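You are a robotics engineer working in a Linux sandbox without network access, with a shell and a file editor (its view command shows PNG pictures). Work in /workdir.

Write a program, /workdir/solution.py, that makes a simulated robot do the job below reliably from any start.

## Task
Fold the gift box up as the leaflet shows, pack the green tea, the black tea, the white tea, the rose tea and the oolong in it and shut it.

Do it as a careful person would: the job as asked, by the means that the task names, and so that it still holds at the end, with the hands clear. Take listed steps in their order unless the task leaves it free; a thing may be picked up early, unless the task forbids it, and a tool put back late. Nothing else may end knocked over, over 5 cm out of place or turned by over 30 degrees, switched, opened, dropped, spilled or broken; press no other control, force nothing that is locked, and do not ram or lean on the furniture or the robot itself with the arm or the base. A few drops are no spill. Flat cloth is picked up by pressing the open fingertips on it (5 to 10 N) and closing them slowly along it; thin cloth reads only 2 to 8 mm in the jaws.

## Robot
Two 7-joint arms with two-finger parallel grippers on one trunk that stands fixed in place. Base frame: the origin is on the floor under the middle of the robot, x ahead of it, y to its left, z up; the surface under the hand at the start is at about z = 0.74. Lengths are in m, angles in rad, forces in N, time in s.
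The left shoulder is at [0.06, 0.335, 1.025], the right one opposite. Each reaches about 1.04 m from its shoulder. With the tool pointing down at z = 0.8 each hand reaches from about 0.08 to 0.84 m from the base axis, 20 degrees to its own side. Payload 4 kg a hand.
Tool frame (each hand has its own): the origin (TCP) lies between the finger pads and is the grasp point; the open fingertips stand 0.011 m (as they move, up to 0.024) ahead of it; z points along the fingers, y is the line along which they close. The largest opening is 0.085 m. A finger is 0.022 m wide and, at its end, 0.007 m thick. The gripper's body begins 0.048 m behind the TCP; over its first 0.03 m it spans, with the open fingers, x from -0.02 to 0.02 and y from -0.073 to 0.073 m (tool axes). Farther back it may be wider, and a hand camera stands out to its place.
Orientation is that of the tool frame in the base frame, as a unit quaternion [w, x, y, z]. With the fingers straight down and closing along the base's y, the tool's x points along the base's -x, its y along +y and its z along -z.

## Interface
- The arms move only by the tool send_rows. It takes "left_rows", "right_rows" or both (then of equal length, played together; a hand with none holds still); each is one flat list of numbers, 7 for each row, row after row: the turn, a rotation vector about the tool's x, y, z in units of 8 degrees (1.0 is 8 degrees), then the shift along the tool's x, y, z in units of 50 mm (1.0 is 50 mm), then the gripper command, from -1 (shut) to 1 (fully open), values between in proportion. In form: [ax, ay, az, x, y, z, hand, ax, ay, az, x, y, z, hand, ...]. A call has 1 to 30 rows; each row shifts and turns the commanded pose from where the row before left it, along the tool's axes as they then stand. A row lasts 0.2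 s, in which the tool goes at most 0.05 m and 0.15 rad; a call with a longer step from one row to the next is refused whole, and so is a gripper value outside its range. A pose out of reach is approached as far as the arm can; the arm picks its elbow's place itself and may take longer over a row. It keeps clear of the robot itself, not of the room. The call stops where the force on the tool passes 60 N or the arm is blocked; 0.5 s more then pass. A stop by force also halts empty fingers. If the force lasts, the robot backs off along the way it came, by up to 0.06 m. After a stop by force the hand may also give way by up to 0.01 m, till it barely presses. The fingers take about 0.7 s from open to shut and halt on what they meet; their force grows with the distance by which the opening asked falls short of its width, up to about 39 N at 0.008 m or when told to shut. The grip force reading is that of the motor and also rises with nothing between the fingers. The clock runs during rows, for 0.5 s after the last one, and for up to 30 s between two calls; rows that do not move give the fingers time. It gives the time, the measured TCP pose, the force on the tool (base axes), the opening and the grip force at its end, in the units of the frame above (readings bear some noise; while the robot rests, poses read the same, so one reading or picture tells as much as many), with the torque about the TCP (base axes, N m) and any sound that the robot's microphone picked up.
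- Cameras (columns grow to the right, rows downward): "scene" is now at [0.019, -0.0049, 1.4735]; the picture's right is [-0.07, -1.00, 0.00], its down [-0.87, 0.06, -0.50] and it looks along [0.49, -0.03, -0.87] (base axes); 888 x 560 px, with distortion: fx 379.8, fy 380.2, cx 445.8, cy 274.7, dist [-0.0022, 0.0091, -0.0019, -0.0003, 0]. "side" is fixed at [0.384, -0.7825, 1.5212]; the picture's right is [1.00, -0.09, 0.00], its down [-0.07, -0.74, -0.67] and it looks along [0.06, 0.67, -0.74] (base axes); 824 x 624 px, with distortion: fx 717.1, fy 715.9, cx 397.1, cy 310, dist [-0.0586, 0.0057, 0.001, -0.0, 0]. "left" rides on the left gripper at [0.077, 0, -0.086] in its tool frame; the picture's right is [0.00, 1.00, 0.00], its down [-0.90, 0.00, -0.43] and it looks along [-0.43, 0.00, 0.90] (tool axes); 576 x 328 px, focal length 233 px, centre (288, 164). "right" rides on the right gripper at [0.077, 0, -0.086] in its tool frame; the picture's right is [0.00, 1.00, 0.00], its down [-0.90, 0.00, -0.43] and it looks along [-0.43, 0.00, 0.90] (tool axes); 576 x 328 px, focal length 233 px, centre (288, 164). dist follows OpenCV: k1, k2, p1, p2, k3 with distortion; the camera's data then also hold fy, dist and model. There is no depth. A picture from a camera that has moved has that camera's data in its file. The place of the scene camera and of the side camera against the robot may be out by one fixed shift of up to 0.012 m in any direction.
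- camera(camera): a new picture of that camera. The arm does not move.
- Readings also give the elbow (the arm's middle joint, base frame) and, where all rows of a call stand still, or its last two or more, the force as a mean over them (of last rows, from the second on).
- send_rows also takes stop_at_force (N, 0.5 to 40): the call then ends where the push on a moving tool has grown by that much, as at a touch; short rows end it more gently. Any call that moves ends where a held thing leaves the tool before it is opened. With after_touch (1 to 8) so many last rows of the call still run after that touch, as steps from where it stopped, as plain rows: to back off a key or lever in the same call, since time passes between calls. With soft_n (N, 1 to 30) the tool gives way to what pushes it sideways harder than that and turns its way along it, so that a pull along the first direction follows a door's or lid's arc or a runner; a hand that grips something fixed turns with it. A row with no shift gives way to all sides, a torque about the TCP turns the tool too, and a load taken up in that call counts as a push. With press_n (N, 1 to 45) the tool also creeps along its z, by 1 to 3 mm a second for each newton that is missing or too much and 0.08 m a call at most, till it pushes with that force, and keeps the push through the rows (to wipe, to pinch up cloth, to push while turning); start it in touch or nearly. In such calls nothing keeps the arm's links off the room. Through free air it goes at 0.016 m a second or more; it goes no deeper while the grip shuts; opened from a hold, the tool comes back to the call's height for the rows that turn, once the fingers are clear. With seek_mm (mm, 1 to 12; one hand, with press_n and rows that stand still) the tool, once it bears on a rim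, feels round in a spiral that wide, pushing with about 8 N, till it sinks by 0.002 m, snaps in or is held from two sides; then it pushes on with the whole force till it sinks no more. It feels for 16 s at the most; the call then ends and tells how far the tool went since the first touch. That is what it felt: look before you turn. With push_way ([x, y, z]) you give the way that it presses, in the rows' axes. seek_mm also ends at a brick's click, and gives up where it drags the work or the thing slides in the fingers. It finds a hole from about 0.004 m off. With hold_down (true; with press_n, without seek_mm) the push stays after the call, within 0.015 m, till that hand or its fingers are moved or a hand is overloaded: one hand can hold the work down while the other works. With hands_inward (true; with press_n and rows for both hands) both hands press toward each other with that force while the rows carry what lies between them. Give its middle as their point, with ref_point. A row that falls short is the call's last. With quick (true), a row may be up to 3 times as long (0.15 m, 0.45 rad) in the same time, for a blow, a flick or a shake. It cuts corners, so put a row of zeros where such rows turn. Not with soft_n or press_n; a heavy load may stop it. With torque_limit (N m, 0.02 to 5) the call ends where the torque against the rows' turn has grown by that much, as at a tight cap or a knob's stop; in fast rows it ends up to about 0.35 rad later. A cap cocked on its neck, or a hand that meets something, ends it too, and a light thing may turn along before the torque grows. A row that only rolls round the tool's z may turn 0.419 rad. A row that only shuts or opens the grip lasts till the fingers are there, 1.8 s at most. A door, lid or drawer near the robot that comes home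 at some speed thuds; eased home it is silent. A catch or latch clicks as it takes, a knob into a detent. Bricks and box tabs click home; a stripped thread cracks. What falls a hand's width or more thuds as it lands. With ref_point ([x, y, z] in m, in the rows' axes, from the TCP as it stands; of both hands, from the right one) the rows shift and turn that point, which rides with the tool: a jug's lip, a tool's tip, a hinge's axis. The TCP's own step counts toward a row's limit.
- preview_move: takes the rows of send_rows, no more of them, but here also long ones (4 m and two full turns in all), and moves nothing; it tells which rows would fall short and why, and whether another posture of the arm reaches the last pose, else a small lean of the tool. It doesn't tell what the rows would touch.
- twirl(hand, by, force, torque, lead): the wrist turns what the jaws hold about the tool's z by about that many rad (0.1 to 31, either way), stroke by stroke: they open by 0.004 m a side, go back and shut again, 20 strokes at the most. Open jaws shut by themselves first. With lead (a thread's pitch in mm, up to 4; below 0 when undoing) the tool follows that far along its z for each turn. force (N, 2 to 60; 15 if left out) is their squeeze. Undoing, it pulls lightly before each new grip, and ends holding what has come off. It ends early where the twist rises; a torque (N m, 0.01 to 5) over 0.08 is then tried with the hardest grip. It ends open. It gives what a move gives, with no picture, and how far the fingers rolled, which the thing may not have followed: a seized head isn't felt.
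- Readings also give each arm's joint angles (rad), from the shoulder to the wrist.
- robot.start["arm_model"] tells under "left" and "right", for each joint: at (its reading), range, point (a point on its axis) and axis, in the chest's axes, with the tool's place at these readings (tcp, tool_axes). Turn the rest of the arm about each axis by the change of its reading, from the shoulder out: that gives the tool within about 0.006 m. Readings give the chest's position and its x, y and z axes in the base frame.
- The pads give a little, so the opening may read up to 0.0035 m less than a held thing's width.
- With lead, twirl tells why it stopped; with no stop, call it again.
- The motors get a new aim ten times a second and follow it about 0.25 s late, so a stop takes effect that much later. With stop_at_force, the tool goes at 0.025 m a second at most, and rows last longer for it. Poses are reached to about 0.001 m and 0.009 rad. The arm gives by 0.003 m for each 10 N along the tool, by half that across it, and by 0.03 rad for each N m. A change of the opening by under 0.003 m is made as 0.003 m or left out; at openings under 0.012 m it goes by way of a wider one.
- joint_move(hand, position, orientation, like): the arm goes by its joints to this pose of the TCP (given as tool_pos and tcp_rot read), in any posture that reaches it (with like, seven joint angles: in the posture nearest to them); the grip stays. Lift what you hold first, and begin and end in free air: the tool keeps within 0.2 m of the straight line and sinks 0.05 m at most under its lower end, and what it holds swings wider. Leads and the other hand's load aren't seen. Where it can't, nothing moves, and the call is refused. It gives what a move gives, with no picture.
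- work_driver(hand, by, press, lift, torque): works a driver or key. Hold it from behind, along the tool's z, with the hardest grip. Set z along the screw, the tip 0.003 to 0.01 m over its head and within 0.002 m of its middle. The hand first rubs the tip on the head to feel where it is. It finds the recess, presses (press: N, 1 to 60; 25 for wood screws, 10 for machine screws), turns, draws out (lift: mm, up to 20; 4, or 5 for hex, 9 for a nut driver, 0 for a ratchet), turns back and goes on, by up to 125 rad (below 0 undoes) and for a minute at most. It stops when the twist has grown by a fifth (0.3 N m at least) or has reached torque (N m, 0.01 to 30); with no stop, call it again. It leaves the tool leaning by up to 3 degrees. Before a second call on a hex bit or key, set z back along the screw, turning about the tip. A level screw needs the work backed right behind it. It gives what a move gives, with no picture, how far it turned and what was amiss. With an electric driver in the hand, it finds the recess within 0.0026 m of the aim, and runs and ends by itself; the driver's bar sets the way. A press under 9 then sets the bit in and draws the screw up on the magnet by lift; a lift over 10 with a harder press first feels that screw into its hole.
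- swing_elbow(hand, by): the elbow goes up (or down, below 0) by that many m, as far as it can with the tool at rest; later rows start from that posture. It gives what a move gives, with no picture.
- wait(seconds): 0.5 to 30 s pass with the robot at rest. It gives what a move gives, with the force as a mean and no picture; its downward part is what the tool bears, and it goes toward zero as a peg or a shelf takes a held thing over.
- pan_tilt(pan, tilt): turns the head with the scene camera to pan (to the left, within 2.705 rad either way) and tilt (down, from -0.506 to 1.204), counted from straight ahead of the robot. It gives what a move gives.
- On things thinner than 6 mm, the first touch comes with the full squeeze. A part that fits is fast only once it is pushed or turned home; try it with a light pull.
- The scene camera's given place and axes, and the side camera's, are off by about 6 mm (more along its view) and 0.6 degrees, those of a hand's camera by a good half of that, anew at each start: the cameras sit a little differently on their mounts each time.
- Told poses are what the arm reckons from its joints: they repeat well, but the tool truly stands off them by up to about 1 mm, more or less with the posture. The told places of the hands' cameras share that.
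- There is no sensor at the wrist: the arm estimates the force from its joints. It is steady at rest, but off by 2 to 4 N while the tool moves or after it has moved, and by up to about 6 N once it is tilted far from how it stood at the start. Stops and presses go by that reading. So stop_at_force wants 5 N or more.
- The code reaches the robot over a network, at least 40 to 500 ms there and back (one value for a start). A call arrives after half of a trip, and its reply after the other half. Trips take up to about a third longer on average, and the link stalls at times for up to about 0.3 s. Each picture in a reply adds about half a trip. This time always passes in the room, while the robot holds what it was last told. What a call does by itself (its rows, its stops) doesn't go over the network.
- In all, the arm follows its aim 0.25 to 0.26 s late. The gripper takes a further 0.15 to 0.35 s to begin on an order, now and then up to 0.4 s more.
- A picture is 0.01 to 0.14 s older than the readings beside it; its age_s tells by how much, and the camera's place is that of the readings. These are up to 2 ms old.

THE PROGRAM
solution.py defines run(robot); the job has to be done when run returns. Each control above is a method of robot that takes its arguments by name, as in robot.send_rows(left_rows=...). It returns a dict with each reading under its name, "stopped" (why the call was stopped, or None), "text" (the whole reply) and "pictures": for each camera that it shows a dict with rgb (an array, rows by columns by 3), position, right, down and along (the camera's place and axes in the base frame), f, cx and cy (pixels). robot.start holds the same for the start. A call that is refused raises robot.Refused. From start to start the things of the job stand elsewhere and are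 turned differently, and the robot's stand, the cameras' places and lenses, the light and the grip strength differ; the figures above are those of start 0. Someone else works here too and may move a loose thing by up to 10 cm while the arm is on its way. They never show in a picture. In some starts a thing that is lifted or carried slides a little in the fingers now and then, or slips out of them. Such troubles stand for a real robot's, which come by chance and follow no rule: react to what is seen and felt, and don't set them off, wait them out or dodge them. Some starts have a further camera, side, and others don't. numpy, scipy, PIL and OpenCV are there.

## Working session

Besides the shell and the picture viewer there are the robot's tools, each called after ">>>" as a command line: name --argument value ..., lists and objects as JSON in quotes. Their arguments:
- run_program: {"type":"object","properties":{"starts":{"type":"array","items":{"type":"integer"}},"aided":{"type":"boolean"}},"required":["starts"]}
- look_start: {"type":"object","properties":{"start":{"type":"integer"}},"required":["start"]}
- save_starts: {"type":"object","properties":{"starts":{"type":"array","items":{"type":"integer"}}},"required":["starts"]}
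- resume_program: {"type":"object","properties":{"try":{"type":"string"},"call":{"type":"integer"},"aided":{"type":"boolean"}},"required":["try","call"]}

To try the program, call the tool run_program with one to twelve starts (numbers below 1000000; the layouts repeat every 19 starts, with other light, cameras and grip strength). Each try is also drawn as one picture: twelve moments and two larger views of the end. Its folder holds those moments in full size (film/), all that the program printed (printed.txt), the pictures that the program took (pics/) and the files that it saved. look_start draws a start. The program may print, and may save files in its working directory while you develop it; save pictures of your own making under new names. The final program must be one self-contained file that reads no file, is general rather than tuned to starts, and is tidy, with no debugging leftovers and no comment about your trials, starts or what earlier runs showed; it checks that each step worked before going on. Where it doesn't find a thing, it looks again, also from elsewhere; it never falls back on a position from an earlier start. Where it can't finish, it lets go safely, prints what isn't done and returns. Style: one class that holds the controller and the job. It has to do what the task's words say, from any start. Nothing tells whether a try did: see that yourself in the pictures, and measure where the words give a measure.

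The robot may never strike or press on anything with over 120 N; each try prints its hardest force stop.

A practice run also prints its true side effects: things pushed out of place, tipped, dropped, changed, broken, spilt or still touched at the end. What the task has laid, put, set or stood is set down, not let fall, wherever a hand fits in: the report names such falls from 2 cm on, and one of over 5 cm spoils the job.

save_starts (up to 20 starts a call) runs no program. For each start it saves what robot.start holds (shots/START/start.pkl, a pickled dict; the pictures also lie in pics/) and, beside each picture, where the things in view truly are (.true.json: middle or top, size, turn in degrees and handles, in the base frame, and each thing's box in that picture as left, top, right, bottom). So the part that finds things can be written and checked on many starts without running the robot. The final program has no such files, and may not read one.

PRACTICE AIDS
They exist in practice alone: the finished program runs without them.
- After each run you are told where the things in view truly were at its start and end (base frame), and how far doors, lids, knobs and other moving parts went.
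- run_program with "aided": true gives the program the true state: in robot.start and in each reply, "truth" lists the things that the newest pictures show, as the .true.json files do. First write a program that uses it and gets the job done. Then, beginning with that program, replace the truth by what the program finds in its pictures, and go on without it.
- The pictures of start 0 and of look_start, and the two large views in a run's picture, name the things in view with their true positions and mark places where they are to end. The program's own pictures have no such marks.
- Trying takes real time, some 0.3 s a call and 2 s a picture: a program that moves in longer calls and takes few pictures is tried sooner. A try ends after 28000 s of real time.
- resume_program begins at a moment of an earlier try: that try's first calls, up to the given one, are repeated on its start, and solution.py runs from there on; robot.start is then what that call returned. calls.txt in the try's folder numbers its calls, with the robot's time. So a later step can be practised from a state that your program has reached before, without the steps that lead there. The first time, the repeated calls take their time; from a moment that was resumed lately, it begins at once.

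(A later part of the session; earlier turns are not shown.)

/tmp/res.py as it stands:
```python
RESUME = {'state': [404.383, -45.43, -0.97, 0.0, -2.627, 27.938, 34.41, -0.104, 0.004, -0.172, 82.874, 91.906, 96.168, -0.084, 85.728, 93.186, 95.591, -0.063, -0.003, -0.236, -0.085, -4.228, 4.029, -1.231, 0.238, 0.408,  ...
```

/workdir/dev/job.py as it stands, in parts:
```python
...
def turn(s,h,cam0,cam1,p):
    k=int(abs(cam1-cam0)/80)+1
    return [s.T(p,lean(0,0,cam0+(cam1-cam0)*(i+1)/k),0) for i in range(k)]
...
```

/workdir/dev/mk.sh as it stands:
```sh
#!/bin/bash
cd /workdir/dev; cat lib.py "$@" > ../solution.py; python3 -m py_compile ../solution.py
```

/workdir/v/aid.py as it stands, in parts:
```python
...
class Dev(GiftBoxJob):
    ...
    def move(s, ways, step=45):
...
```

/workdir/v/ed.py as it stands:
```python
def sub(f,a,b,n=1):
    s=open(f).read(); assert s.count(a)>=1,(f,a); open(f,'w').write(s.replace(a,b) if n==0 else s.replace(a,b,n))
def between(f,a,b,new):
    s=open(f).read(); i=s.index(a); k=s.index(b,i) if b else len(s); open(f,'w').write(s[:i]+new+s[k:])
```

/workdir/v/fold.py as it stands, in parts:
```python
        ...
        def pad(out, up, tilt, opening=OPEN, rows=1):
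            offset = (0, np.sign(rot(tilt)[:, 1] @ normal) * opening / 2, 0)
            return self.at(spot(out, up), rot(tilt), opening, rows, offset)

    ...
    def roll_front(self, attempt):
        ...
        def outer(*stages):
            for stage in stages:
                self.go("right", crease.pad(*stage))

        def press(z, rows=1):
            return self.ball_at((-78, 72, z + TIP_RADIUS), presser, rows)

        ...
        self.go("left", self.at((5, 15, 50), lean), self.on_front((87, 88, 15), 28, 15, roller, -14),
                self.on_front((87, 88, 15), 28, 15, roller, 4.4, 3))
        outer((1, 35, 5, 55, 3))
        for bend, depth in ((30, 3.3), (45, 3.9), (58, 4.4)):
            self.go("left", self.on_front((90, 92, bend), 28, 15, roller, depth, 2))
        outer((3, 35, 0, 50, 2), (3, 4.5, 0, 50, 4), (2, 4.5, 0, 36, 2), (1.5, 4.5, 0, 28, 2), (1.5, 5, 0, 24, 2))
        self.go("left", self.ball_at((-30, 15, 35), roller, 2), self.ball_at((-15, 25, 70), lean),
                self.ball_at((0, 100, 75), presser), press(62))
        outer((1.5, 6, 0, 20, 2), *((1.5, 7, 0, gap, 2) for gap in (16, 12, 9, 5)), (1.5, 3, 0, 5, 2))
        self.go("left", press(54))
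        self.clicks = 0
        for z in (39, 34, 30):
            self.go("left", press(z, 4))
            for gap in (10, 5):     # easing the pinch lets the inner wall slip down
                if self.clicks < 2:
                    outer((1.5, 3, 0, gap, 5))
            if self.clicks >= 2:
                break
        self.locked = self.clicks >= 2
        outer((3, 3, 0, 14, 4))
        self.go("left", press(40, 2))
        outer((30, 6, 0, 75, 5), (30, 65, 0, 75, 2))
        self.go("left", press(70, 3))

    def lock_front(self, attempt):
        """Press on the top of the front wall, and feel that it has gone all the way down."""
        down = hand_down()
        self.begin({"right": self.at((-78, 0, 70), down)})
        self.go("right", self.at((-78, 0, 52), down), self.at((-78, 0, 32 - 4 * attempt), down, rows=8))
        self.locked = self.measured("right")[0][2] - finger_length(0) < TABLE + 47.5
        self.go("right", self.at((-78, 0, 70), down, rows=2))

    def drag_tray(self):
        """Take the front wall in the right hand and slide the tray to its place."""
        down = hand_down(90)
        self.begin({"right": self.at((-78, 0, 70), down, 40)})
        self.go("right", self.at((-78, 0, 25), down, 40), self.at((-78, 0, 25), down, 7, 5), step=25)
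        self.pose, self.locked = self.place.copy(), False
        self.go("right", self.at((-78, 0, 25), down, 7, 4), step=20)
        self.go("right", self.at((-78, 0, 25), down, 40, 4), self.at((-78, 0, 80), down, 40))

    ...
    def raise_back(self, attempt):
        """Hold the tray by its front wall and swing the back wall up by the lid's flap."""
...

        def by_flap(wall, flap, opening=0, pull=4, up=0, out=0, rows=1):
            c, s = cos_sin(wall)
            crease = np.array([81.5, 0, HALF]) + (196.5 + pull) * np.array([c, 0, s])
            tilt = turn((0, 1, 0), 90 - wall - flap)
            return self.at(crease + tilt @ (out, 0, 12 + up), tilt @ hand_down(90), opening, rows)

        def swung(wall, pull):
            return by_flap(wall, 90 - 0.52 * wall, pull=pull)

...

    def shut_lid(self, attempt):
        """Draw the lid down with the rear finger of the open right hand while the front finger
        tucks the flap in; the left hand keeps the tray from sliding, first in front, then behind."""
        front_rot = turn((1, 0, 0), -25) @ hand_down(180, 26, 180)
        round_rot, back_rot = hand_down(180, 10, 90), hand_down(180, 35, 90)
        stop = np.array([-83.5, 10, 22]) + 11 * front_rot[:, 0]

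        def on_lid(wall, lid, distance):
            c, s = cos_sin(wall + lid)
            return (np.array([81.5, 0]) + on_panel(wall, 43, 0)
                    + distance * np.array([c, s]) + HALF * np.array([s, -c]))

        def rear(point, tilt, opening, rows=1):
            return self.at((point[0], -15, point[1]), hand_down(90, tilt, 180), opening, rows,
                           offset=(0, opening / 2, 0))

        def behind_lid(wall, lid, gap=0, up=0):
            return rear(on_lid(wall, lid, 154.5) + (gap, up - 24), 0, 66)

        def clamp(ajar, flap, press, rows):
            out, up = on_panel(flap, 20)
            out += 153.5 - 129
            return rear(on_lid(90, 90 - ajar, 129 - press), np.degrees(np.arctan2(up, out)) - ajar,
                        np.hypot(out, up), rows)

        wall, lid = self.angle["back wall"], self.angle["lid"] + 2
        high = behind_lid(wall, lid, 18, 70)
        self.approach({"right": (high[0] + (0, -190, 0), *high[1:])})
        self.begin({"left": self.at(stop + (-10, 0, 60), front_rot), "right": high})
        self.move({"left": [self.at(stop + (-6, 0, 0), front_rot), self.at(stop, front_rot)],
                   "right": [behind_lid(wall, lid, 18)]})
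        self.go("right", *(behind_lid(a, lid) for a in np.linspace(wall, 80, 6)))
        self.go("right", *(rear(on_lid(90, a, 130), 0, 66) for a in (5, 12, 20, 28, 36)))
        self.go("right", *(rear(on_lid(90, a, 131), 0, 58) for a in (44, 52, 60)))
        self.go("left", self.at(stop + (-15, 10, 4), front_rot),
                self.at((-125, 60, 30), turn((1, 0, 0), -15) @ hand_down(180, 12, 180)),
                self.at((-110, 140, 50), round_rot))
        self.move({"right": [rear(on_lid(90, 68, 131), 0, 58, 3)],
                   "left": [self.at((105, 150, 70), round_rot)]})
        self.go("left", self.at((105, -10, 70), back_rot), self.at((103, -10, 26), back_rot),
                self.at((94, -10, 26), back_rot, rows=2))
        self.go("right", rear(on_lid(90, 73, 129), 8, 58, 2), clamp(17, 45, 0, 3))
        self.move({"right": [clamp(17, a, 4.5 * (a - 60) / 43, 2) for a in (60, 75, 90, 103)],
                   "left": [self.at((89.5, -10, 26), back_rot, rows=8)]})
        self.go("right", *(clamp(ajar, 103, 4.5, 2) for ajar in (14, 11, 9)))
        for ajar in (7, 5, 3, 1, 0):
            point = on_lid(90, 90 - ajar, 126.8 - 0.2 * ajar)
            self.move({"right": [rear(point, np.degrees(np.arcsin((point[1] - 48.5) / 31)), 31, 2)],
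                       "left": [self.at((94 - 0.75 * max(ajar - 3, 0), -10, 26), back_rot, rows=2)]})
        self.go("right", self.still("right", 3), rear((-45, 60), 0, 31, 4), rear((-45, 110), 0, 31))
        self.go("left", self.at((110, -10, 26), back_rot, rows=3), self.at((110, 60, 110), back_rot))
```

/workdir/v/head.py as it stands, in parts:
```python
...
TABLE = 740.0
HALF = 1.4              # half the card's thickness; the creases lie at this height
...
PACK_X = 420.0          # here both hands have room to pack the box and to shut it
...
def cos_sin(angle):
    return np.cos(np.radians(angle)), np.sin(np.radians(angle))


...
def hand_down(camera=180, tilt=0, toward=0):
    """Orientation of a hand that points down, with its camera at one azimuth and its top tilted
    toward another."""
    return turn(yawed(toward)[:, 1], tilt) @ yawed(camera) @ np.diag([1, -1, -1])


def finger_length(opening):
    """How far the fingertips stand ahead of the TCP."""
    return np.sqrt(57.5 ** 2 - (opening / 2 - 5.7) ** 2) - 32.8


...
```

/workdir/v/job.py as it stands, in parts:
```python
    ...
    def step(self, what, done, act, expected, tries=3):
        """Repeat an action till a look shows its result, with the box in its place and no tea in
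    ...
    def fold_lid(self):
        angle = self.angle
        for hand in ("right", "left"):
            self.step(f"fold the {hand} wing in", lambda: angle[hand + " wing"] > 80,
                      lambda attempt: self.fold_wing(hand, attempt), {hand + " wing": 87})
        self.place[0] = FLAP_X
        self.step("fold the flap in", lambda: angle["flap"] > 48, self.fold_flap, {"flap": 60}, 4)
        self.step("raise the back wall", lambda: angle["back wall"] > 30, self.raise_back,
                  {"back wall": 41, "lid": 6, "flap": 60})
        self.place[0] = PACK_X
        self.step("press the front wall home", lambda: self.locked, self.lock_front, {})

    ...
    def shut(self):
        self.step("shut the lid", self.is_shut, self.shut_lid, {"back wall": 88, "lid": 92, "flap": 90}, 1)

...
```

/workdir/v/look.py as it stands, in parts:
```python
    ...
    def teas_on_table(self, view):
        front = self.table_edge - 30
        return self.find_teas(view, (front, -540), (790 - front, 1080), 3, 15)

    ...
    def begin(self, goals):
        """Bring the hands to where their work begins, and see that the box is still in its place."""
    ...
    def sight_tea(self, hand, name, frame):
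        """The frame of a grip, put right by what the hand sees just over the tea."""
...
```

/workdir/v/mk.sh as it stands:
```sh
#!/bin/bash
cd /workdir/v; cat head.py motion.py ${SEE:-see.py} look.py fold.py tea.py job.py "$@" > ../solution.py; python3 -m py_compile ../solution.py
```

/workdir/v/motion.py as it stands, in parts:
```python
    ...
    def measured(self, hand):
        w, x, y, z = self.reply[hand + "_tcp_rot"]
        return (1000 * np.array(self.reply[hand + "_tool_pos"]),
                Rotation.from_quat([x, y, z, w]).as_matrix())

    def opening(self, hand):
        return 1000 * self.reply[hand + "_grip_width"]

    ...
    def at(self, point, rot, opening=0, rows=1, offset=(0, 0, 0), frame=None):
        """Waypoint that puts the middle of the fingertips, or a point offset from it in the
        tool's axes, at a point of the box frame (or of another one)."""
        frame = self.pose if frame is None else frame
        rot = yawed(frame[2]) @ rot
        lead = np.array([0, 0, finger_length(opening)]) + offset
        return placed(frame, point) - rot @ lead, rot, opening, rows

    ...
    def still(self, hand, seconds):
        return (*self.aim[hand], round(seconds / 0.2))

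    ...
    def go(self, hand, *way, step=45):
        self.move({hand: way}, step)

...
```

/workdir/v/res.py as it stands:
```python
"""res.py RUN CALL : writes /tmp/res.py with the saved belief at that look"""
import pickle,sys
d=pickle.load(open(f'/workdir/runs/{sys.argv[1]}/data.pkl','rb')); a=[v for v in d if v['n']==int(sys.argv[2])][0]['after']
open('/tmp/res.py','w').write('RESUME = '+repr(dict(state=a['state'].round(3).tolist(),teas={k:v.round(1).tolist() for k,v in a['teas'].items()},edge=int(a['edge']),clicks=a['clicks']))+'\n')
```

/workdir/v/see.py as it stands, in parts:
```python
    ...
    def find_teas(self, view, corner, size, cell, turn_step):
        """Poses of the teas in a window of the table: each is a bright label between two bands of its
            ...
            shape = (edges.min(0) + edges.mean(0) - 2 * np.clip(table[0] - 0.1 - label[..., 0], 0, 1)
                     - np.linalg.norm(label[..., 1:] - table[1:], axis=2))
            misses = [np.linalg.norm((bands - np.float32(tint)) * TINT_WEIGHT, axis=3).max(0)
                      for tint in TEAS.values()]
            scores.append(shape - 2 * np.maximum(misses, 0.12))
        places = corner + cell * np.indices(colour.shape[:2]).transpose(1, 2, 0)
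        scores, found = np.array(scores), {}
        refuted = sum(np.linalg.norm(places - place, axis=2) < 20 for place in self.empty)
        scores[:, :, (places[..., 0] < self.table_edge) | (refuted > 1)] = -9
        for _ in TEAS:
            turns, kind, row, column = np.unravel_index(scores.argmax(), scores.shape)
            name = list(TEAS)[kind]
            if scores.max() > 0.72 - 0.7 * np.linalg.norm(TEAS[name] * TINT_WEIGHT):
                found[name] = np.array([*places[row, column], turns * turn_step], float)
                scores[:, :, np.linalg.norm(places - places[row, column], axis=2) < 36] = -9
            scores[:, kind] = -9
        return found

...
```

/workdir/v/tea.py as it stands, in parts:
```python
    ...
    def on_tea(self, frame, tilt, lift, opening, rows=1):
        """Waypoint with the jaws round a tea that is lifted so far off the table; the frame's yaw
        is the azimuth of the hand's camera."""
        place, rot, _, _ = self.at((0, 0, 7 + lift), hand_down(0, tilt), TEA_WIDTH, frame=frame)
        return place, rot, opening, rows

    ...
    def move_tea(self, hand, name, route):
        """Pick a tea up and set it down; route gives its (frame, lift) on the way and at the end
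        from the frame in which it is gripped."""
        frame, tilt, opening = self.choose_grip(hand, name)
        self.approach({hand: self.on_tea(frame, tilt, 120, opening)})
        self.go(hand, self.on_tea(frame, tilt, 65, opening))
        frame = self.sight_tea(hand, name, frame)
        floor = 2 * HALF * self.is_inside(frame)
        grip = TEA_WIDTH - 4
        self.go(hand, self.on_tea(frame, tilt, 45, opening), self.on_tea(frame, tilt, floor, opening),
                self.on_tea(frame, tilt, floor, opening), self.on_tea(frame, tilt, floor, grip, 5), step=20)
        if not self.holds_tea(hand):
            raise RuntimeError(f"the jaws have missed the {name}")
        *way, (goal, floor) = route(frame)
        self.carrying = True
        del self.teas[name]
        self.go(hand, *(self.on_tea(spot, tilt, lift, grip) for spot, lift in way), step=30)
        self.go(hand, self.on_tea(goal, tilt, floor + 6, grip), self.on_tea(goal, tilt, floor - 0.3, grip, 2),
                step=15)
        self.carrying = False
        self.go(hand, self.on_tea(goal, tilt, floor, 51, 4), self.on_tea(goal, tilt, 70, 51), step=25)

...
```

```bash
cd /workdir/runs; grep -v "JOINTS\|view_from" 074_start17/log.txt | grep -B5 -A14 "stopped in row 8" | sed 's/A=.*rw=..//' | cut -c1-150; grep -h "move_tea" 074_start17/log.txt | grep -v "w64\|w51" | cut -c1-100 | tail -22
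```

```text
LOOK 377 662s q0.91 [420.9 -53.5   0.2] err[0.9 0.5 0.2] 
378 666s move_tea |l [-53,354,132] F[2,-1,0] w64 g0   
379 667s move_tea |l [-53,353,77] F[-1,1,1] w64 g0   
SIGHT white tea [ 0.2  0.  90. ]
381 671s move_tea |l [-48,355,8] F[1,-2,0] w44 g18   
382 673s move_tea |l [1,186,32] F[1,1,-1] w40 g0 white[-19,260,8]y162  stopped in row 8 (left hand): the held thing left the tool; the commanded pose 
383 676s back_off |l [1,186,95] F[0,1,-2] w56 g0   
384 678s back_off |r [28,-317,246] F[1,0,-3] w85 g0   
385 678s park   
386 681s park   
LOOK 389 681s q0.81 [420.9 -53.5   0.2] err[0.9 0.5 0.2] /90
390 684s move_tea |l [-22,261,132] F[3,-1,-2] w64 g0   
391 686s move_tea |l [-23,260,76] F[0,0,0] w64 g0   
SIGHT white tea [-0.2 -0.8 90. ]
393 690s move_tea |l [-19,259,6] F[2,-1,1] w44 g18   
394 693s move_tea |l [3,0,57] F[1,1,-1] w44 g18 white[3,0,57]y-180  
395 695s move_tea |l [4,0,12] F[1,0,4] w44 g18 white[4,0,12]y-180  
396 697s move_tea |l [4,0,79] F[2,0,-2] w51 g0   
397 698s park   
398 701s park   
38 67s move_tea |l [-278,90,7] F[1,0,1] w44 g18   
39 69s move_tea |l [-260,198,31] F[1,-1,0] w44 g18 white[-260,199,33]y162  
40 70s move_tea |l [-259,197,7] F[1,0,2] w44 g18 white[-259,198,9]y162  
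63 106s move_tea |r [-95,-301,8] F[0,-1,0] w44 g19   
64 108s move_tea |r [-25,-323,32] F[0,-1,0] w40 g0 rose[-23,-325,8]y98  stopped in row 4 (right hand
357 628s move_tea |l [42,338,9] F[1,0,0] w44 g18   
358 632s move_tea |l [35,53,59] F[1,1,-1] w44 g18 green[35,53,59]y-180 D=42  
359 634s move_tea |l [36,53,11] F[2,0,4] w44 g18 green[35,53,12]y-180  
369 651s move_tea |l [228,253,8] F[2,0,1] w44 g18   
370 655s move_tea |l [-28,53,59] F[1,1,-2] w44 g18 black[-29,53,59]y0  
371 656s move_tea |l [-28,53,11] F[1,0,3] w44 g18 black[-28,53,12]y0  
381 671s move_tea |l [-48,355,8] F[1,-2,0] w44 g18   
382 673s move_tea |l [1,186,32] F[1,1,-1] w40 g0 white[-19,260,8]y162  stopped in row 8 (left hand):
393 690s move_tea |l [-19,259,6] F[2,-1,1] w44 g18   
394 693s move_tea |l [3,0,57] F[1,1,-1] w44 g18 white[3,0,57]y-180  
395 695s move_tea |l [4,0,12] F[1,0,4] w44 g18 white[4,0,12]y-180  
405 710s move_tea |r [-51,-218,8] F[0,0,1] w44 g18   
406 713s move_tea |r [34,-53,58] F[0,0,-3] w44 g18 rose[34,-55,60]y90  
407 714s move_tea |r [34,-53,11] F[1,-1,2] w44 g17 rose[34,-55,12]y90  
417 732s move_tea |r [68,-216,8] F[-1,-1,1] w44 g18   
418 736s move_tea |r [-30,-53,59] F[0,0,-2] w44 g18 oolon[-30,-52,60]y180  
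419 738s move_tea |r [-30,-53,11] F[0,0,0] w44 g18 oolon[-29,-53,12]y180  
```

```bash
cd /workdir/v; cat > /tmp/e.py <<'E'
import sys; sys.path.insert(0,'/workdir/v')
from ed import *
sub('fold.py','''        outer((1.5, 6, 0, 20, 2), *((1.5, 7, 0, gap, 2) for gap in (16, 12, 9, 5)), (1.5, 3, 0, 5, 2))
        self.go("left", press(54))
        self.clicks = 0
''','''        self.clicks = 0
        outer((1.5, 6, 0, 20, 2))
        self.pinch_front(crease)
        outer((1.5, 3, 0, 5, 3))
        self.go("left", press(54))
''')
between('fold.py','    def lock_front(self','    def drag_tray','''    def pinch_front(self, crease):
        """Squeeze the inner wall against the front wall low down, again and again till its tabs have
        scraped over the floor to their slots."""
        place, rot, _, _ = crease.pad(1.5, 7, 0, 9.5)
        for _ in range(6):
            self.go("right", (place, rot, 0, 10))
            if self.opening("right") < 11.5:
                return
            self.go("right", (place, rot, self.opening("right") + 4, 3))
        raise RuntimeError("the inner wall does not come down")

    def lock_front(self, attempt):
        """Pinch a front wall together whose tabs have not clicked, and press it home."""
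        crease = self.crease(-81.5, -30, 180, 90)
        self.begin({"right": crease.pad(12, 70, 0, 50)})
        self.go("right", crease.pad(12, 5, 0, 50), crease.pad(3, 5, 0, 36, 3), step=20)
        self.pinch_front(crease)
        self.go("right", crease.pad(9, 7, 0, 24, 4), crease.pad(9, 70, 0, 24))
        self.press_front(attempt)

    def press_front(self, attempt):
        """Press on the top of the front wall, and feel that it has gone all the way down."""
        down = hand_down()
        self.begin({"right": self.at((-78, 0, 70), down)})
        self.go("right", self.at((-78, 0, 52), down), self.at((-78, 0, 32 - 4 * attempt), down, rows=8))
        self.locked = self.measured("right")[0][2] - finger_length(0) < TABLE + 47.5
        self.go("right", self.at((-78, 0, 70), down, rows=2))

''')
sub('job.py','''self.step("press the front wall home", lambda: self.locked, self.lock_front, {})''','''self.step("press the front wall home", lambda: self.locked, self.press_front, {})''')
between('fold.py','''        def swung(wall, pull):''','''    def shut_lid''','''        def swung(wall, pull, opening=0, up=0, out=0, rows=1):
            return by_flap(wall, 90 - 0.52 * wall, opening, pull, up, out, rows)

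        start = max(0, self.angle["back wall"] + 0.78 * self.angle["lid"])
        self.begin({"left": self.at(grip + 70 * back, lean, 30), "right": swung(start, 0, 50, 90, 7)})
        self.go("left", self.at(grip, lean, 30), self.at(grip, lean, 7, 4), step=30)
        self.place[0] = PACK_X
        self.pose, self.locked = self.place.copy(), False
        self.move({"left": [self.at(grip, lean, 7, 4)], "right": [swung(start, 0, 50, 60, 7, 4)]}, step=20)
        self.go("right", swung(start, 0, 50, out=7), swung(start, 0, rows=5), step=30)
        self.go("right", *(swung(wall, 4) for wall in (start, *range(10, 91, 10), 98, 107) if wall >= start))
        self.go("right", self.still("right", 3))
        self.go("right", *(swung(wall, 2) for wall in range(95, 54, -10)), swung(48, 1),
                swung(48, 1, 40, rows=4), swung(48, 1, 40, 50))
        self.go("left", self.at(grip, lean, 20, 4), self.at(grip + 110 * back, lean, 20))

''')
between('fold.py','''        def by_flap(wall''','''        start = max(0''','''        def by_flap(wall, pull, opening=0, up=0, out=0, rows=1):
            c, s = cos_sin(wall)
            crease = np.array([81.5, 0, HALF]) + (196.5 + pull) * np.array([c, 0, s])
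            tilt = turn((0, 1, 0), -0.48 * wall)
            return self.at(crease + tilt @ (out, 0, 12 + up), tilt @ hand_down(90), opening, rows)

''')
sub('fold.py','swung(','by_flap(',0)
sub('fold.py','''        def behind_lid(wall, lid, gap=0, up=0):
            return rear(on_lid(wall, lid, 154.5) + (gap, up - 24), 0, 66)
''','''        def behind_lid(wall, lid, gap=0, up=0):
            point = on_lid(wall, lid, 154.5) - (0, 24) if wall + lid < 92 else on_lid(wall, lid, 130)
            return rear(point + (gap, up), 0, 66)
''')
sub('fold.py','''        self.go("right", *(behind_lid(a, lid) for a in np.linspace(wall, 80, 6)))
        self.go("right", *(rear(on_lid(90, a, 130), 0, 66) for a in (5, 12, 20, 28, 36)))
        self.go("right", *(rear(on_lid(90, a, 131), 0, 58) for a in (44, 52, 60)))
''','''        self.go("right", *(behind_lid(a, lid) for a in np.linspace(wall, max(wall, 80), 6)))
        self.go("right", *(behind_lid(90, max(a, lid - 5)) for a in (5, 12, 20, 28, 36)))
        self.go("right", *(rear(on_lid(90, max(a, lid - 5), 131), 0, 58) for a in (44, 52, 60)))
''')
sub('job.py','''"flap": 90}, 1)''','''"flap": 90})''')
sub('tea.py','''        self.go(hand, self.on_tea(frame, tilt, 65, opening))
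        frame = self.sight_tea(hand, name, frame)
''','''        for lift in (65, 19):
            self.go(hand, self.on_tea(frame, tilt, lift, opening, 2), step=25)
            frame = self.sight_tea(hand, name, frame)
''')
sub('tea.py','''        self.go(hand, self.on_tea(frame, tilt, 45, opening), self.on_tea(frame, tilt, floor, opening),
                self.on_tea(frame, tilt, floor, opening), self.on_tea(frame, tilt, floor, grip, 5), step=20)''',
'''        self.go(hand, self.on_tea(frame, tilt, 19, opening), self.on_tea(frame, tilt, floor, opening, 2),
                self.on_tea(frame, tilt, floor, grip, 5))''')
sub('see.py','''        scores[:, :, (places[..., 0] < self.table_edge) | (refuted > 1)] = -9
''','''        depth = places[..., 0] - self.table_edge
        scores[:, :, (depth < 0) | (depth > 470) | (refuted > 1)] = -9
''')
sub('look.py','''        front = self.table_edge - 30
        return self.find_teas(view, (front, -540), (790 - front, 1080), 3, 15)''','''        return self.find_teas(view, (self.table_edge - 30, -540), (530, 1080), 3, 15)''')
E
python3 /tmp/e.py; sed -n '/def raise_back/,/def shut_lid/p' fold.py; python3 t15.py | tail -3; python3 res.py 074_start7 169; ./mk.sh aid.py /tmp/res.py
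```

```text
    def raise_back(self, attempt):
        """Hold the tray by its front wall and swing the back wall up by the lid's flap."""
        grip, lean = np.array([-78, 48, 27.0]), hand_down(270, 40, 90)
        back = -lean[:, 2]

        def by_flap(wall, pull, opening=0, up=0, out=0, rows=1):
            c, s = cos_sin(wall)
            crease = np.array([81.5, 0, HALF]) + (196.5 + pull) * np.array([c, 0, s])
            tilt = turn((0, 1, 0), -0.48 * wall)
            return self.at(crease + tilt @ (out, 0, 12 + up), tilt @ hand_down(90), opening, rows)

        start = max(0, self.angle["back wall"] + 0.78 * self.angle["lid"])
        self.begin({"left": self.at(grip + 70 * back, lean, 30), "right": by_flap(start, 0, 50, 90, 7)})
        self.go("left", self.at(grip, lean, 30), self.at(grip, lean, 7, 4), step=30)
        self.place[0] = PACK_X
        self.pose, self.locked = self.place.copy(), False
        self.move({"left": [self.at(grip, lean, 7, 4)], "right": [by_flap(start, 0, 50, 60, 7, 4)]}, step=20)
        self.go("right", by_flap(start, 0, 50, out=7), by_flap(start, 0, rows=5), step=30)
        self.go("right", *(by_flap(wall, 4) for wall in (start, *range(10, 91, 10), 98, 107) if wall >= start))
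        self.go("right", self.still("right", 3))
        self.go("right", *(by_flap(wall, 2) for wall in range(95, 54, -10)), by_flap(48, 1),
                by_flap(48, 1, 40, rows=4), by_flap(48, 1, 40, 50))
        self.go("left", self.at(grip, lean, 20, 4), self.at(grip + 110 * back, lean, 20))

    def shut_lid(self, attempt):
ears l left: d 316-607 j6 59 pole 283 | right: d 354-475 j6 65 pole 446 |
ears r left: d 402-487 j6 49 pole 407 | right: d 254-560 j6 65 pole 315 |
crease left: d 424-720 j6 109 pole 485 | right: d 261-475 j6 65 pole 87 |Traceback (most recent call last):
  File "/workdir/v/t15.py", line 26, in <module>
    for n,a in acts.items(): check(n,a,(396,468))
                             ~~~~~^^^^^^^^^^^^^^^
  File "/workdir/v/t15.py", line 24, in check
    act(j); j.park()
    ~~~^^^
  File "/workdir/v/t15.py", line 12, in <lambda>
    'crease':lambda j:j.crease_front(0),'roll':lambda j:j.roll_front(0),'lock':lambda j:j.lock_front(0),'wing r':lambda j:j.fold_wing('right',0),'wing l':lambda j:j.fold_wing('left',0)}
                                                        ~~~~~~~~~~~~^^^
  File "<string>", line 840, in roll_front
  File "<string>", line 865, in pinch_front
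RuntimeError: the inner wall does not come down
```

```bash
cd /workdir/v; cat > sab.py <<'E'
"""writes /tmp/sab.py: first attempts of raise_back / shut_lid are spoiled on purpose, to practise the retries"""
s=open('fold.py').read()
r=s[s.index('    def raise_back'):s.index('    def shut_lid')].replace('def raise_back','def bad_raise')
r=r.replace("(start, *range(10, 91, 10), 98, 107)","(start, *range(10, 71, 10))").replace('        self.go("right", self.still("right", 3))\n','').replace("range(95, 54, -10)","(60,)")
l=s[s.index('    def shut_lid'):].replace('def shut_lid','def bad_shut')
l=l.replace("for a in (60, 75, 90, 103)","for a in (45, 50)").replace("clamp(ajar, 103, 4.5, 2) for ajar in (14, 11, 9)","clamp(ajar, 50, 0, 2) for ajar in (14, 12)").replace("for ajar in (7, 5, 3, 1, 0):","for ajar in ():")
l=l.replace("""self.go("right", self.still("right", 3), rear((-45, 60), 0, 31, 4), rear((-45, 110), 0, 31))""","""self.go("right", rear((-45, 90), 0, 70, 4), rear((-45, 130), 0, 70), rear((0, 230), 0, 70))""")
open('/tmp/sab.py','w').write("class Dev(Dev):\n"+r+l+"""    def raise_back(s, n): (super().raise_back if n else s.bad_raise)(n)
    def shut_lid(s, n): (super().shut_lid if n else s.bad_shut)(n)
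""")
E
python3 sab.py; ./mk.sh aid.py /tmp/res.py /tmp/sab.py; sed -n '165,171p' ../runs/074_start7/calls.txt | cut -c1-100
```

```text
165 341.3 s send_rows
166 345.7 s send_rows
167 346.1 s camera
168 346.6 s camera
169 347.1 s camera
170 354.6 s send_rows
171 354.9 s camera
```

>>> resume_program --try "074_start7" --call 169 --aided true

```text
start 7: the program ran to its end; ended at 883 s after 263 calls; force stops 0; side effects: none; picture: runs/075_start7/film.png
truly, at the start (base frame, m): gift box middle [0.453, 0.01, 0.741], turned -64.0 degrees; green tea middle [0.583, 0.365, 0.748], turned -164.0 degrees; gift box inside top [0.455, 0.011, 0.743], turned -64.0 degrees; black tea middle [0.432, 0.232, 0.748], turned 55.0 degrees; white tea middle [0.533, 0.25, 0.748], turned -22.0 degrees; rose tea middle [0.566, -0.332, 0.748], turned 157.0 degrees; oolong middle [0.658, -0.125, 0.748], turned -130.0 degrees; gift box right side middle [0.502, -0.092, 0.741], turned to 0.0 degrees (shut 90.0, open 0.0); gift box right front ear middle [0.407, -0.137, 0.741], turned to -0.0 degrees (shut 90.0, open 0.0); gift box right back ear middle [0.594, -0.047, 0.741], turned to 0.0 degrees (shut 90.0, open 0.0); gift box left back ear middle [0.496, 0.156, 0.741], turned to 0.0 degrees (shut 90.0, open 0.0); gift box left lid wing middle [0.592, 0.192, 0.741], turned to 0.0 degrees (shut 90.0, open 0.0); gift box front wall middle [0.36, -0.035, 0.741], turned to -0.0 degrees (shut 90.0, open 0.0); gift box wall top middle [0.338, -0.045, 0.741], turned to -0.0 degrees (shut 90.0, open 0.0); gift box back wall middle [0.546, 0.055, 0.741], turned to -0.0 degrees (shut 90.0, open 0.0); gift box left side middle [0.404, 0.112, 0.741], turned to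 0.0 degrees (shut 90.0, open 0.0)
truly, at the end (base frame, m): gift box middle [0.408, -0.052, 0.741], turned -90.0 degrees; green tea middle [0.442, 0.0, 0.751], turned -179.0 degrees; gift box inside top [0.41, -0.052, 0.743], turned -90.0 degrees; black tea middle [0.38, 0.002, 0.751], turned 90.0 degrees; white tea middle [0.412, -0.051, 0.751], turned 1.0 degrees; rose tea middle [0.446, -0.107, 0.751], turned -180.0 degrees; oolong middle [0.383, -0.106, 0.751], turned -90.0 degrees; gift box wall top middle [0.329, -0.053, 0.785], turned to 89.3 degrees (shut 90.0, open 0.0); gift box lid flap middle [0.338, -0.053, 0.768], turned to 86.6 degrees (shut 90.0, open 0.0); gift box front wall middle [0.326, -0.053, 0.763], turned to 89.3 degrees (shut 90.0, open 0.0); gift box inner wall middle [0.333, -0.053, 0.763], turned to 89.8 degrees (shut 90.0, open 0.0); gift box left front ear middle [0.329, 0.012, 0.763], turned to 89.5 degrees (shut 90.0, open 0.0); gift box right front ear middle [0.33, -0.117, 0.763], turned to 89.5 degrees (shut 90.0, open 0.0); gift box lid middle [0.415, -0.052, 0.785], turned to 92.8 degrees (shut 90.0, open 0.0); gift box left lid wing middle [0.412, 0.034, 0.768], turned to 92.9 degrees (shut 90.0, open 0.0); gift box right lid wing middle [0.412, -0.14, 0.768], turned to 87.8 degrees (shut 90.0, open 0.0)
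truly, parts that move: gift box right side turns from 90 (shut) to 0 (open) degrees: 0 at the start, 0 to 148.7 on the way, 89.1 at the end; gift box right front ear turns from 90 (shut) to 0 (open) degrees: -0 at the start, -36.3 to 163.9 on the way, 89.5 at the end; gift box right back ear turns from 90 (shut) to 0 (open) degrees: 0 at the start, -36.2 to 161.1 on the way, 89.3 at the end; gift box left back ear turns from 90 (shut) to 0 (open) degrees: 0 at the start, -39 to 160.7 on the way, 89.3 at the end; gift box left lid wing turns from 90 (shut) to 0 (open) degrees: 0 at the start, 0 to 162.6 on the way, 92.9 at the end; gift box front wall turns from 90 (shut) to 0 (open) degrees: -0 at the start, -0 to 90.6 on the way, 89.3 at the end; gift box wall top turns from 90 (shut) to 0 (open) degrees: -0 at the start, -0.4 to 98 on the way, 89.3 at the end; gift box back wall turns from 90 (shut) to 0 (open) degrees: -0 at the start, -0.1 to 90.6 on the way, 87 at the end
The box is folded, packed and shut.
LOOK 261 870s q0.67 [409.2 -50.9   0.2] err[1.2 1.1 0.2] A=87 B=90 C=90 D=87 E=93 F=128 ls=90 lfe=89 lbe=92 lw=93 rs=87 rfe=92/90 rbe=89 rw=85/88 !white tea[50.  0. -1.] !rose tea[-71.  35. 270.]
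{'lw': 93, 'ls': 89, 'rw': 88, 'rs': 89, 'lbe': 89, 'rbe': 89, 'lfe': 90, 'rfe': 90, 'E': 93, 'B': 89, 'F': 87, 'A': 89, 'C': 90}
```

```bash
cd /workdir; grep "pinch_front\|click" runs/075_start7/log.txt | cut -c1-140; grep "raise\|shut\|press_front\|LOOK\|SIGHT\|MOVED\|drag" runs/075_start7/log.txt | awk '/bad_raise/{f=1} f' | sed -E 's/A=8. B=90 C=90//; s/ls=.*rw=[0-9\/]+//; s/(green|black|white|rose|oolon)\[[^ ]*//g' | cut -c1-130
```

```text
26 402s pinch_front |r [-77,-30,8] F[1,0,-1] w19 g17 box(-3,1,3,1) C=87 B=79  
27 404s pinch_front |r [-77,-30,8] F[0,1,1] w24 g2 box(-5,0,1,1) C=75 B=84 ls=88 rs=88  
28 407s pinch_front |r [-77,-30,8] F[0,0,-1] w9 g14 C=109 A=90 B=71  
31 412s roll_front |l [-78,68,50] F[2,4,23] w0 g17 C=96 B=84 click, click 
106 560s bad_raise |l [-78,93,82] F[2,1,-1] w30 g0 |r [286,0,105] F[0,1,0] w50 g0   
109 564s bad_raise |l [-78,47,29] F[3,0,-2] w10 g10 C=91  
110 566s bad_raise |l [-79,48,29] F[2,1,0] w10 g11 |r [286,-1,74] F[1,0,0] w50 g0   
111 568s bad_raise |r [279,-1,14] F[-3,1,-1] w3 g16 F=89  
112 571s bad_raise |r [145,-1,200] F[0,0,-1] w3 g16 box(0,2,5,0) F=52 E=13  
113 574s bad_raise |r [191,-2,206] F[0,1,-1] w40 g0 F=59  
114 576s bad_raise |l [-79,119,113] F[4,2,0] w20 g0 B=88 E=-2  
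LOOK 118 579s q0.78 [420.4 -54.    0.3] err[ 1.4 -1.   0.3]  D=14 F=61  !green tea
119 585s raise_back |l [-78,92,82] F[4,2,0] w30 g0 |r [269,-2,152] F[0,1,-2] w50 g0   
122 590s raise_back |l [-79,47,29] F[4,2,-1] w10 g11   
123 592s raise_back |l [-79,48,29] F[4,2,0] w10 g11 |r [272,-1,122] F[-1,1,-1] w50 g0 box(-1,3,2,0)  
124 594s raise_back |r [271,0,61] F[-3,2,-2] w3 g16 box(0,3,2,0) F=83  
125 597s raise_back |r [16,-1,202] F[0,-2,0] w3 g16 box(-1,3,5,0) F=32 E=18  
126 601s raise_back |r [16,-1,201] F[-1,-2,0] w3 g16 box(-1,3,4,0)  
127 605s raise_back |r [191,0,206] F[1,0,0] w40 g0 box(-1,2,3,0) F=59 E=6  
128 608s raise_back |l [-78,119,113] F[2,2,0] w20 g0   
LOOK 132 610s q0.81 [420.5 -52.6   0.3] err[1.5 0.4 0.3]  D=42 E=6 F=61  !green tea
133 618s press_front |r [-76,0,71] F[-1,1,-1] w0 g17   
135 621s press_front |r [-75,0,45] F[-2,-6,26] w0 g11 C=90  
136 622s press_front |r [-77,0,71] F[0,2,-2] w0 g16   
LOOK 141 628s q0.74 [420.2 -52.1   0.2] err[1.2 0.9 0.2]  D=42 E=6 F=61  !green tea
SIGHT green tea [  0.    0.5 450. ]
SIGHT green tea [  0.2   0.5 450. ]
LOOK 159 665s q0.73 [420.4 -51.7   0.1] err[1.4 1.3 0.1]  D=42 E=5 F=61 
SIGHT black tea [  1.    0.8 179. ]
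SIGHT black tea [  0.2   0.8 179. ]
LOOK 173 693s q0.74 [420.4 -51.5   0.1] err[1.4 1.5 0.1]  D=42 E=5 F=62 
SIGHT white tea [  1.   0. 272.]
SIGHT white tea [  0.5  -0.2 270. ]
LOOK 187 721s q0.76 [420.3 -51.8   0.1] err[1.3 1.2 0.1]  D=42 E=5 F=61 
SIGHT rose tea [  0.2   0.5 -89. ]
SIGHT rose tea [ -0.2   0.8 -89. ]
LOOK 201 748s q0.77 [420.3 -51.9   0.1] err[1.3 1.1 0.1]  D=42 E=5 F=61 
SIGHT oolong [  0.5   1.  180. ]
SIGHT oolong [  0.8   0.5 180. ]
LOOK 215 776s q0.80 [420.4 -52.    0.1] err[1.4 1.  0.1]  D=42 E=5 F=62 
216 782s bad_shut |r [201,-206,194] F[0,1,-2] w66 g0   
217 787s bad_shut |l [-103,7,79] F[4,1,0] w0 g17 |r [202,-15,195] F[-2,2,-3] w66 g0   
220 789s bad_shut |l [-93,7,19] F[5,1,0] w0 g16 |r [202,-15,124] F[-1,3,-1] w66 g0   
221 792s bad_shut |r [66,-16,176] F[-2,1,-2] w66 g0 E=10  
222 793s bad_shut |r [-24,-15,153] F[0,1,-1] w66 g0 E=33  
223 795s bad_shut |r [-58,-15,114] F[-1,2,0] w59 g1 E=57  
224 797s bad_shut |l [-111,139,52] F[1,3,1] w0 g17   
225 800s bad_shut |r [-66,-14,98] F[-3,1,0] w58 g0 |l [104,150,72] F[2,1,0] w0 g16 E=65  
226 802s bad_shut |l [93,-10,27] F[5,2,0] w0 g17 D=91  
227 804s bad_shut |r [-61,-15,85] F[-1,1,0] w43 g0 E=70  
228 807s bad_shut |r [-61,-15,85] F[-2,1,1] w41 g1 |l [89,-10,28] F[5,2,0] w0 g11 box(-5,-1,1,-0)      F=66  
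229 808s bad_shut |r [-62,-15,72] F[-2,1,-1] w41 g1 box(-5,-1,1,-0) F=71 E=76  
230 811s bad_shut |r [-32,-15,233] F[-1,1,-2] w70 g0 box(-11,-1,1,-0)      D=83 E=56 F=59  
231 814s bad_shut |l [109,60,111] F[1,1,-1] w0 g17 box(-11,-0,1,-0) E=41 D=51  
LOOK 235 817s q0.76 [410.8 -51.1  -0.2] err[ 1.8  0.9 -0.2]  D=53 E=39 F=131/59 
236 823s shut_lid |r [88,-205,238] F[-1,1,-1] w66 g0   
237 828s shut_lid |l [-103,7,79] F[3,1,2] w0 g16 |r [87,-16,238] F[-1,0,-1] w66 g0   
240 831s shut_lid |l [-94,7,20] F[2,0,1] w0 g16 |r [87,-16,167] F[0,1,-1] w66 g0   
241 833s shut_lid |r [-8,-15,158] F[-1,0,-2] w66 g0 E=51  
242 835s shut_lid |r [-25,-15,152] F[-1,2,-2] w66 g1 E=54  
243 836s shut_lid |r [-58,-16,113] F[1,1,0] w58 g0 E=66  
244 839s shut_lid |l [-111,139,53] F[1,1,3] w0 g16   
245 840s shut_lid |r [-66,-15,97] F[-1,1,0] w58 g0 |l [104,150,71] F[3,1,0] w0 g17 E=70  
246 843s shut_lid |l [95,-10,27] F[5,1,1] w0 g11 D=89 E=67  
247 845s shut_lid |r [-61,-15,85] F[-1,2,0] w42 g0 E=71  
248 848s shut_lid |r [-50,-14,78] F[-7,0,-1] w31 g3 |l [93,-8,28] F[10,1,1] w0 g12 F=112 E=73  
249 850s shut_lid |r [-53,-14,59] F[-6,1,0] w31 g2 F=117 E=81  
250 851s shut_lid |r [-55,-15,58] F[-6,-1,1] w32 g3 |l [93,-9,28] F[8,1,0] w0 g11 box(-3,-1,1,0) F=106  
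251 852s shut_lid |r [-56,-15,56] F[-4,1,0] w32 g4 |l [94,-10,28] F[6,2,0] w0 g11 F=97 E=84  
253 856s shut_lid |l [94,-10,26] F[4,2,-1] w0 g16 |r [-60,-15,50] F[1,2,0] w30 g1 box(-3,-1,1,0) F=90 E=89  
253 856s shut_lid |r [-60,-15,50] F[1,2,0] w30 g1 |l [94,-10,26] F[4,2,-1] w0 g16 box(-3,-1,1,0)  
254 858s shut_lid |r [-61,-16,48] F[0,2,-1] w30 g0 |l [94,-10,26] F[4,2,0] w0 g16 box(-3,-1,1,0) D=87 F=87 lbe=89 E=92  
255 859s shut_lid |r [-61,-15,47] F[-1,1,-2] w30 g1 |l [94,-10,26] F[4,2,-1] w0 g16 box(-3,-1,1,0)  
256 864s shut_lid |r [-61,-15,110] F[-2,1,-2] w30 g0 box(-3,-1,1,0)  
257 867s shut_lid |l [110,60,109] F[2,0,-1] w0 g16 box(-3,-1,1,0)  
LOOK 261 870s q0.67 [409.2 -50.9   0.2] err[1.2 1.1 0.2]  D=87 E=93 F=128  !white tea[50.  0. -1.] !rose tea[-71.  35. 270.]
```

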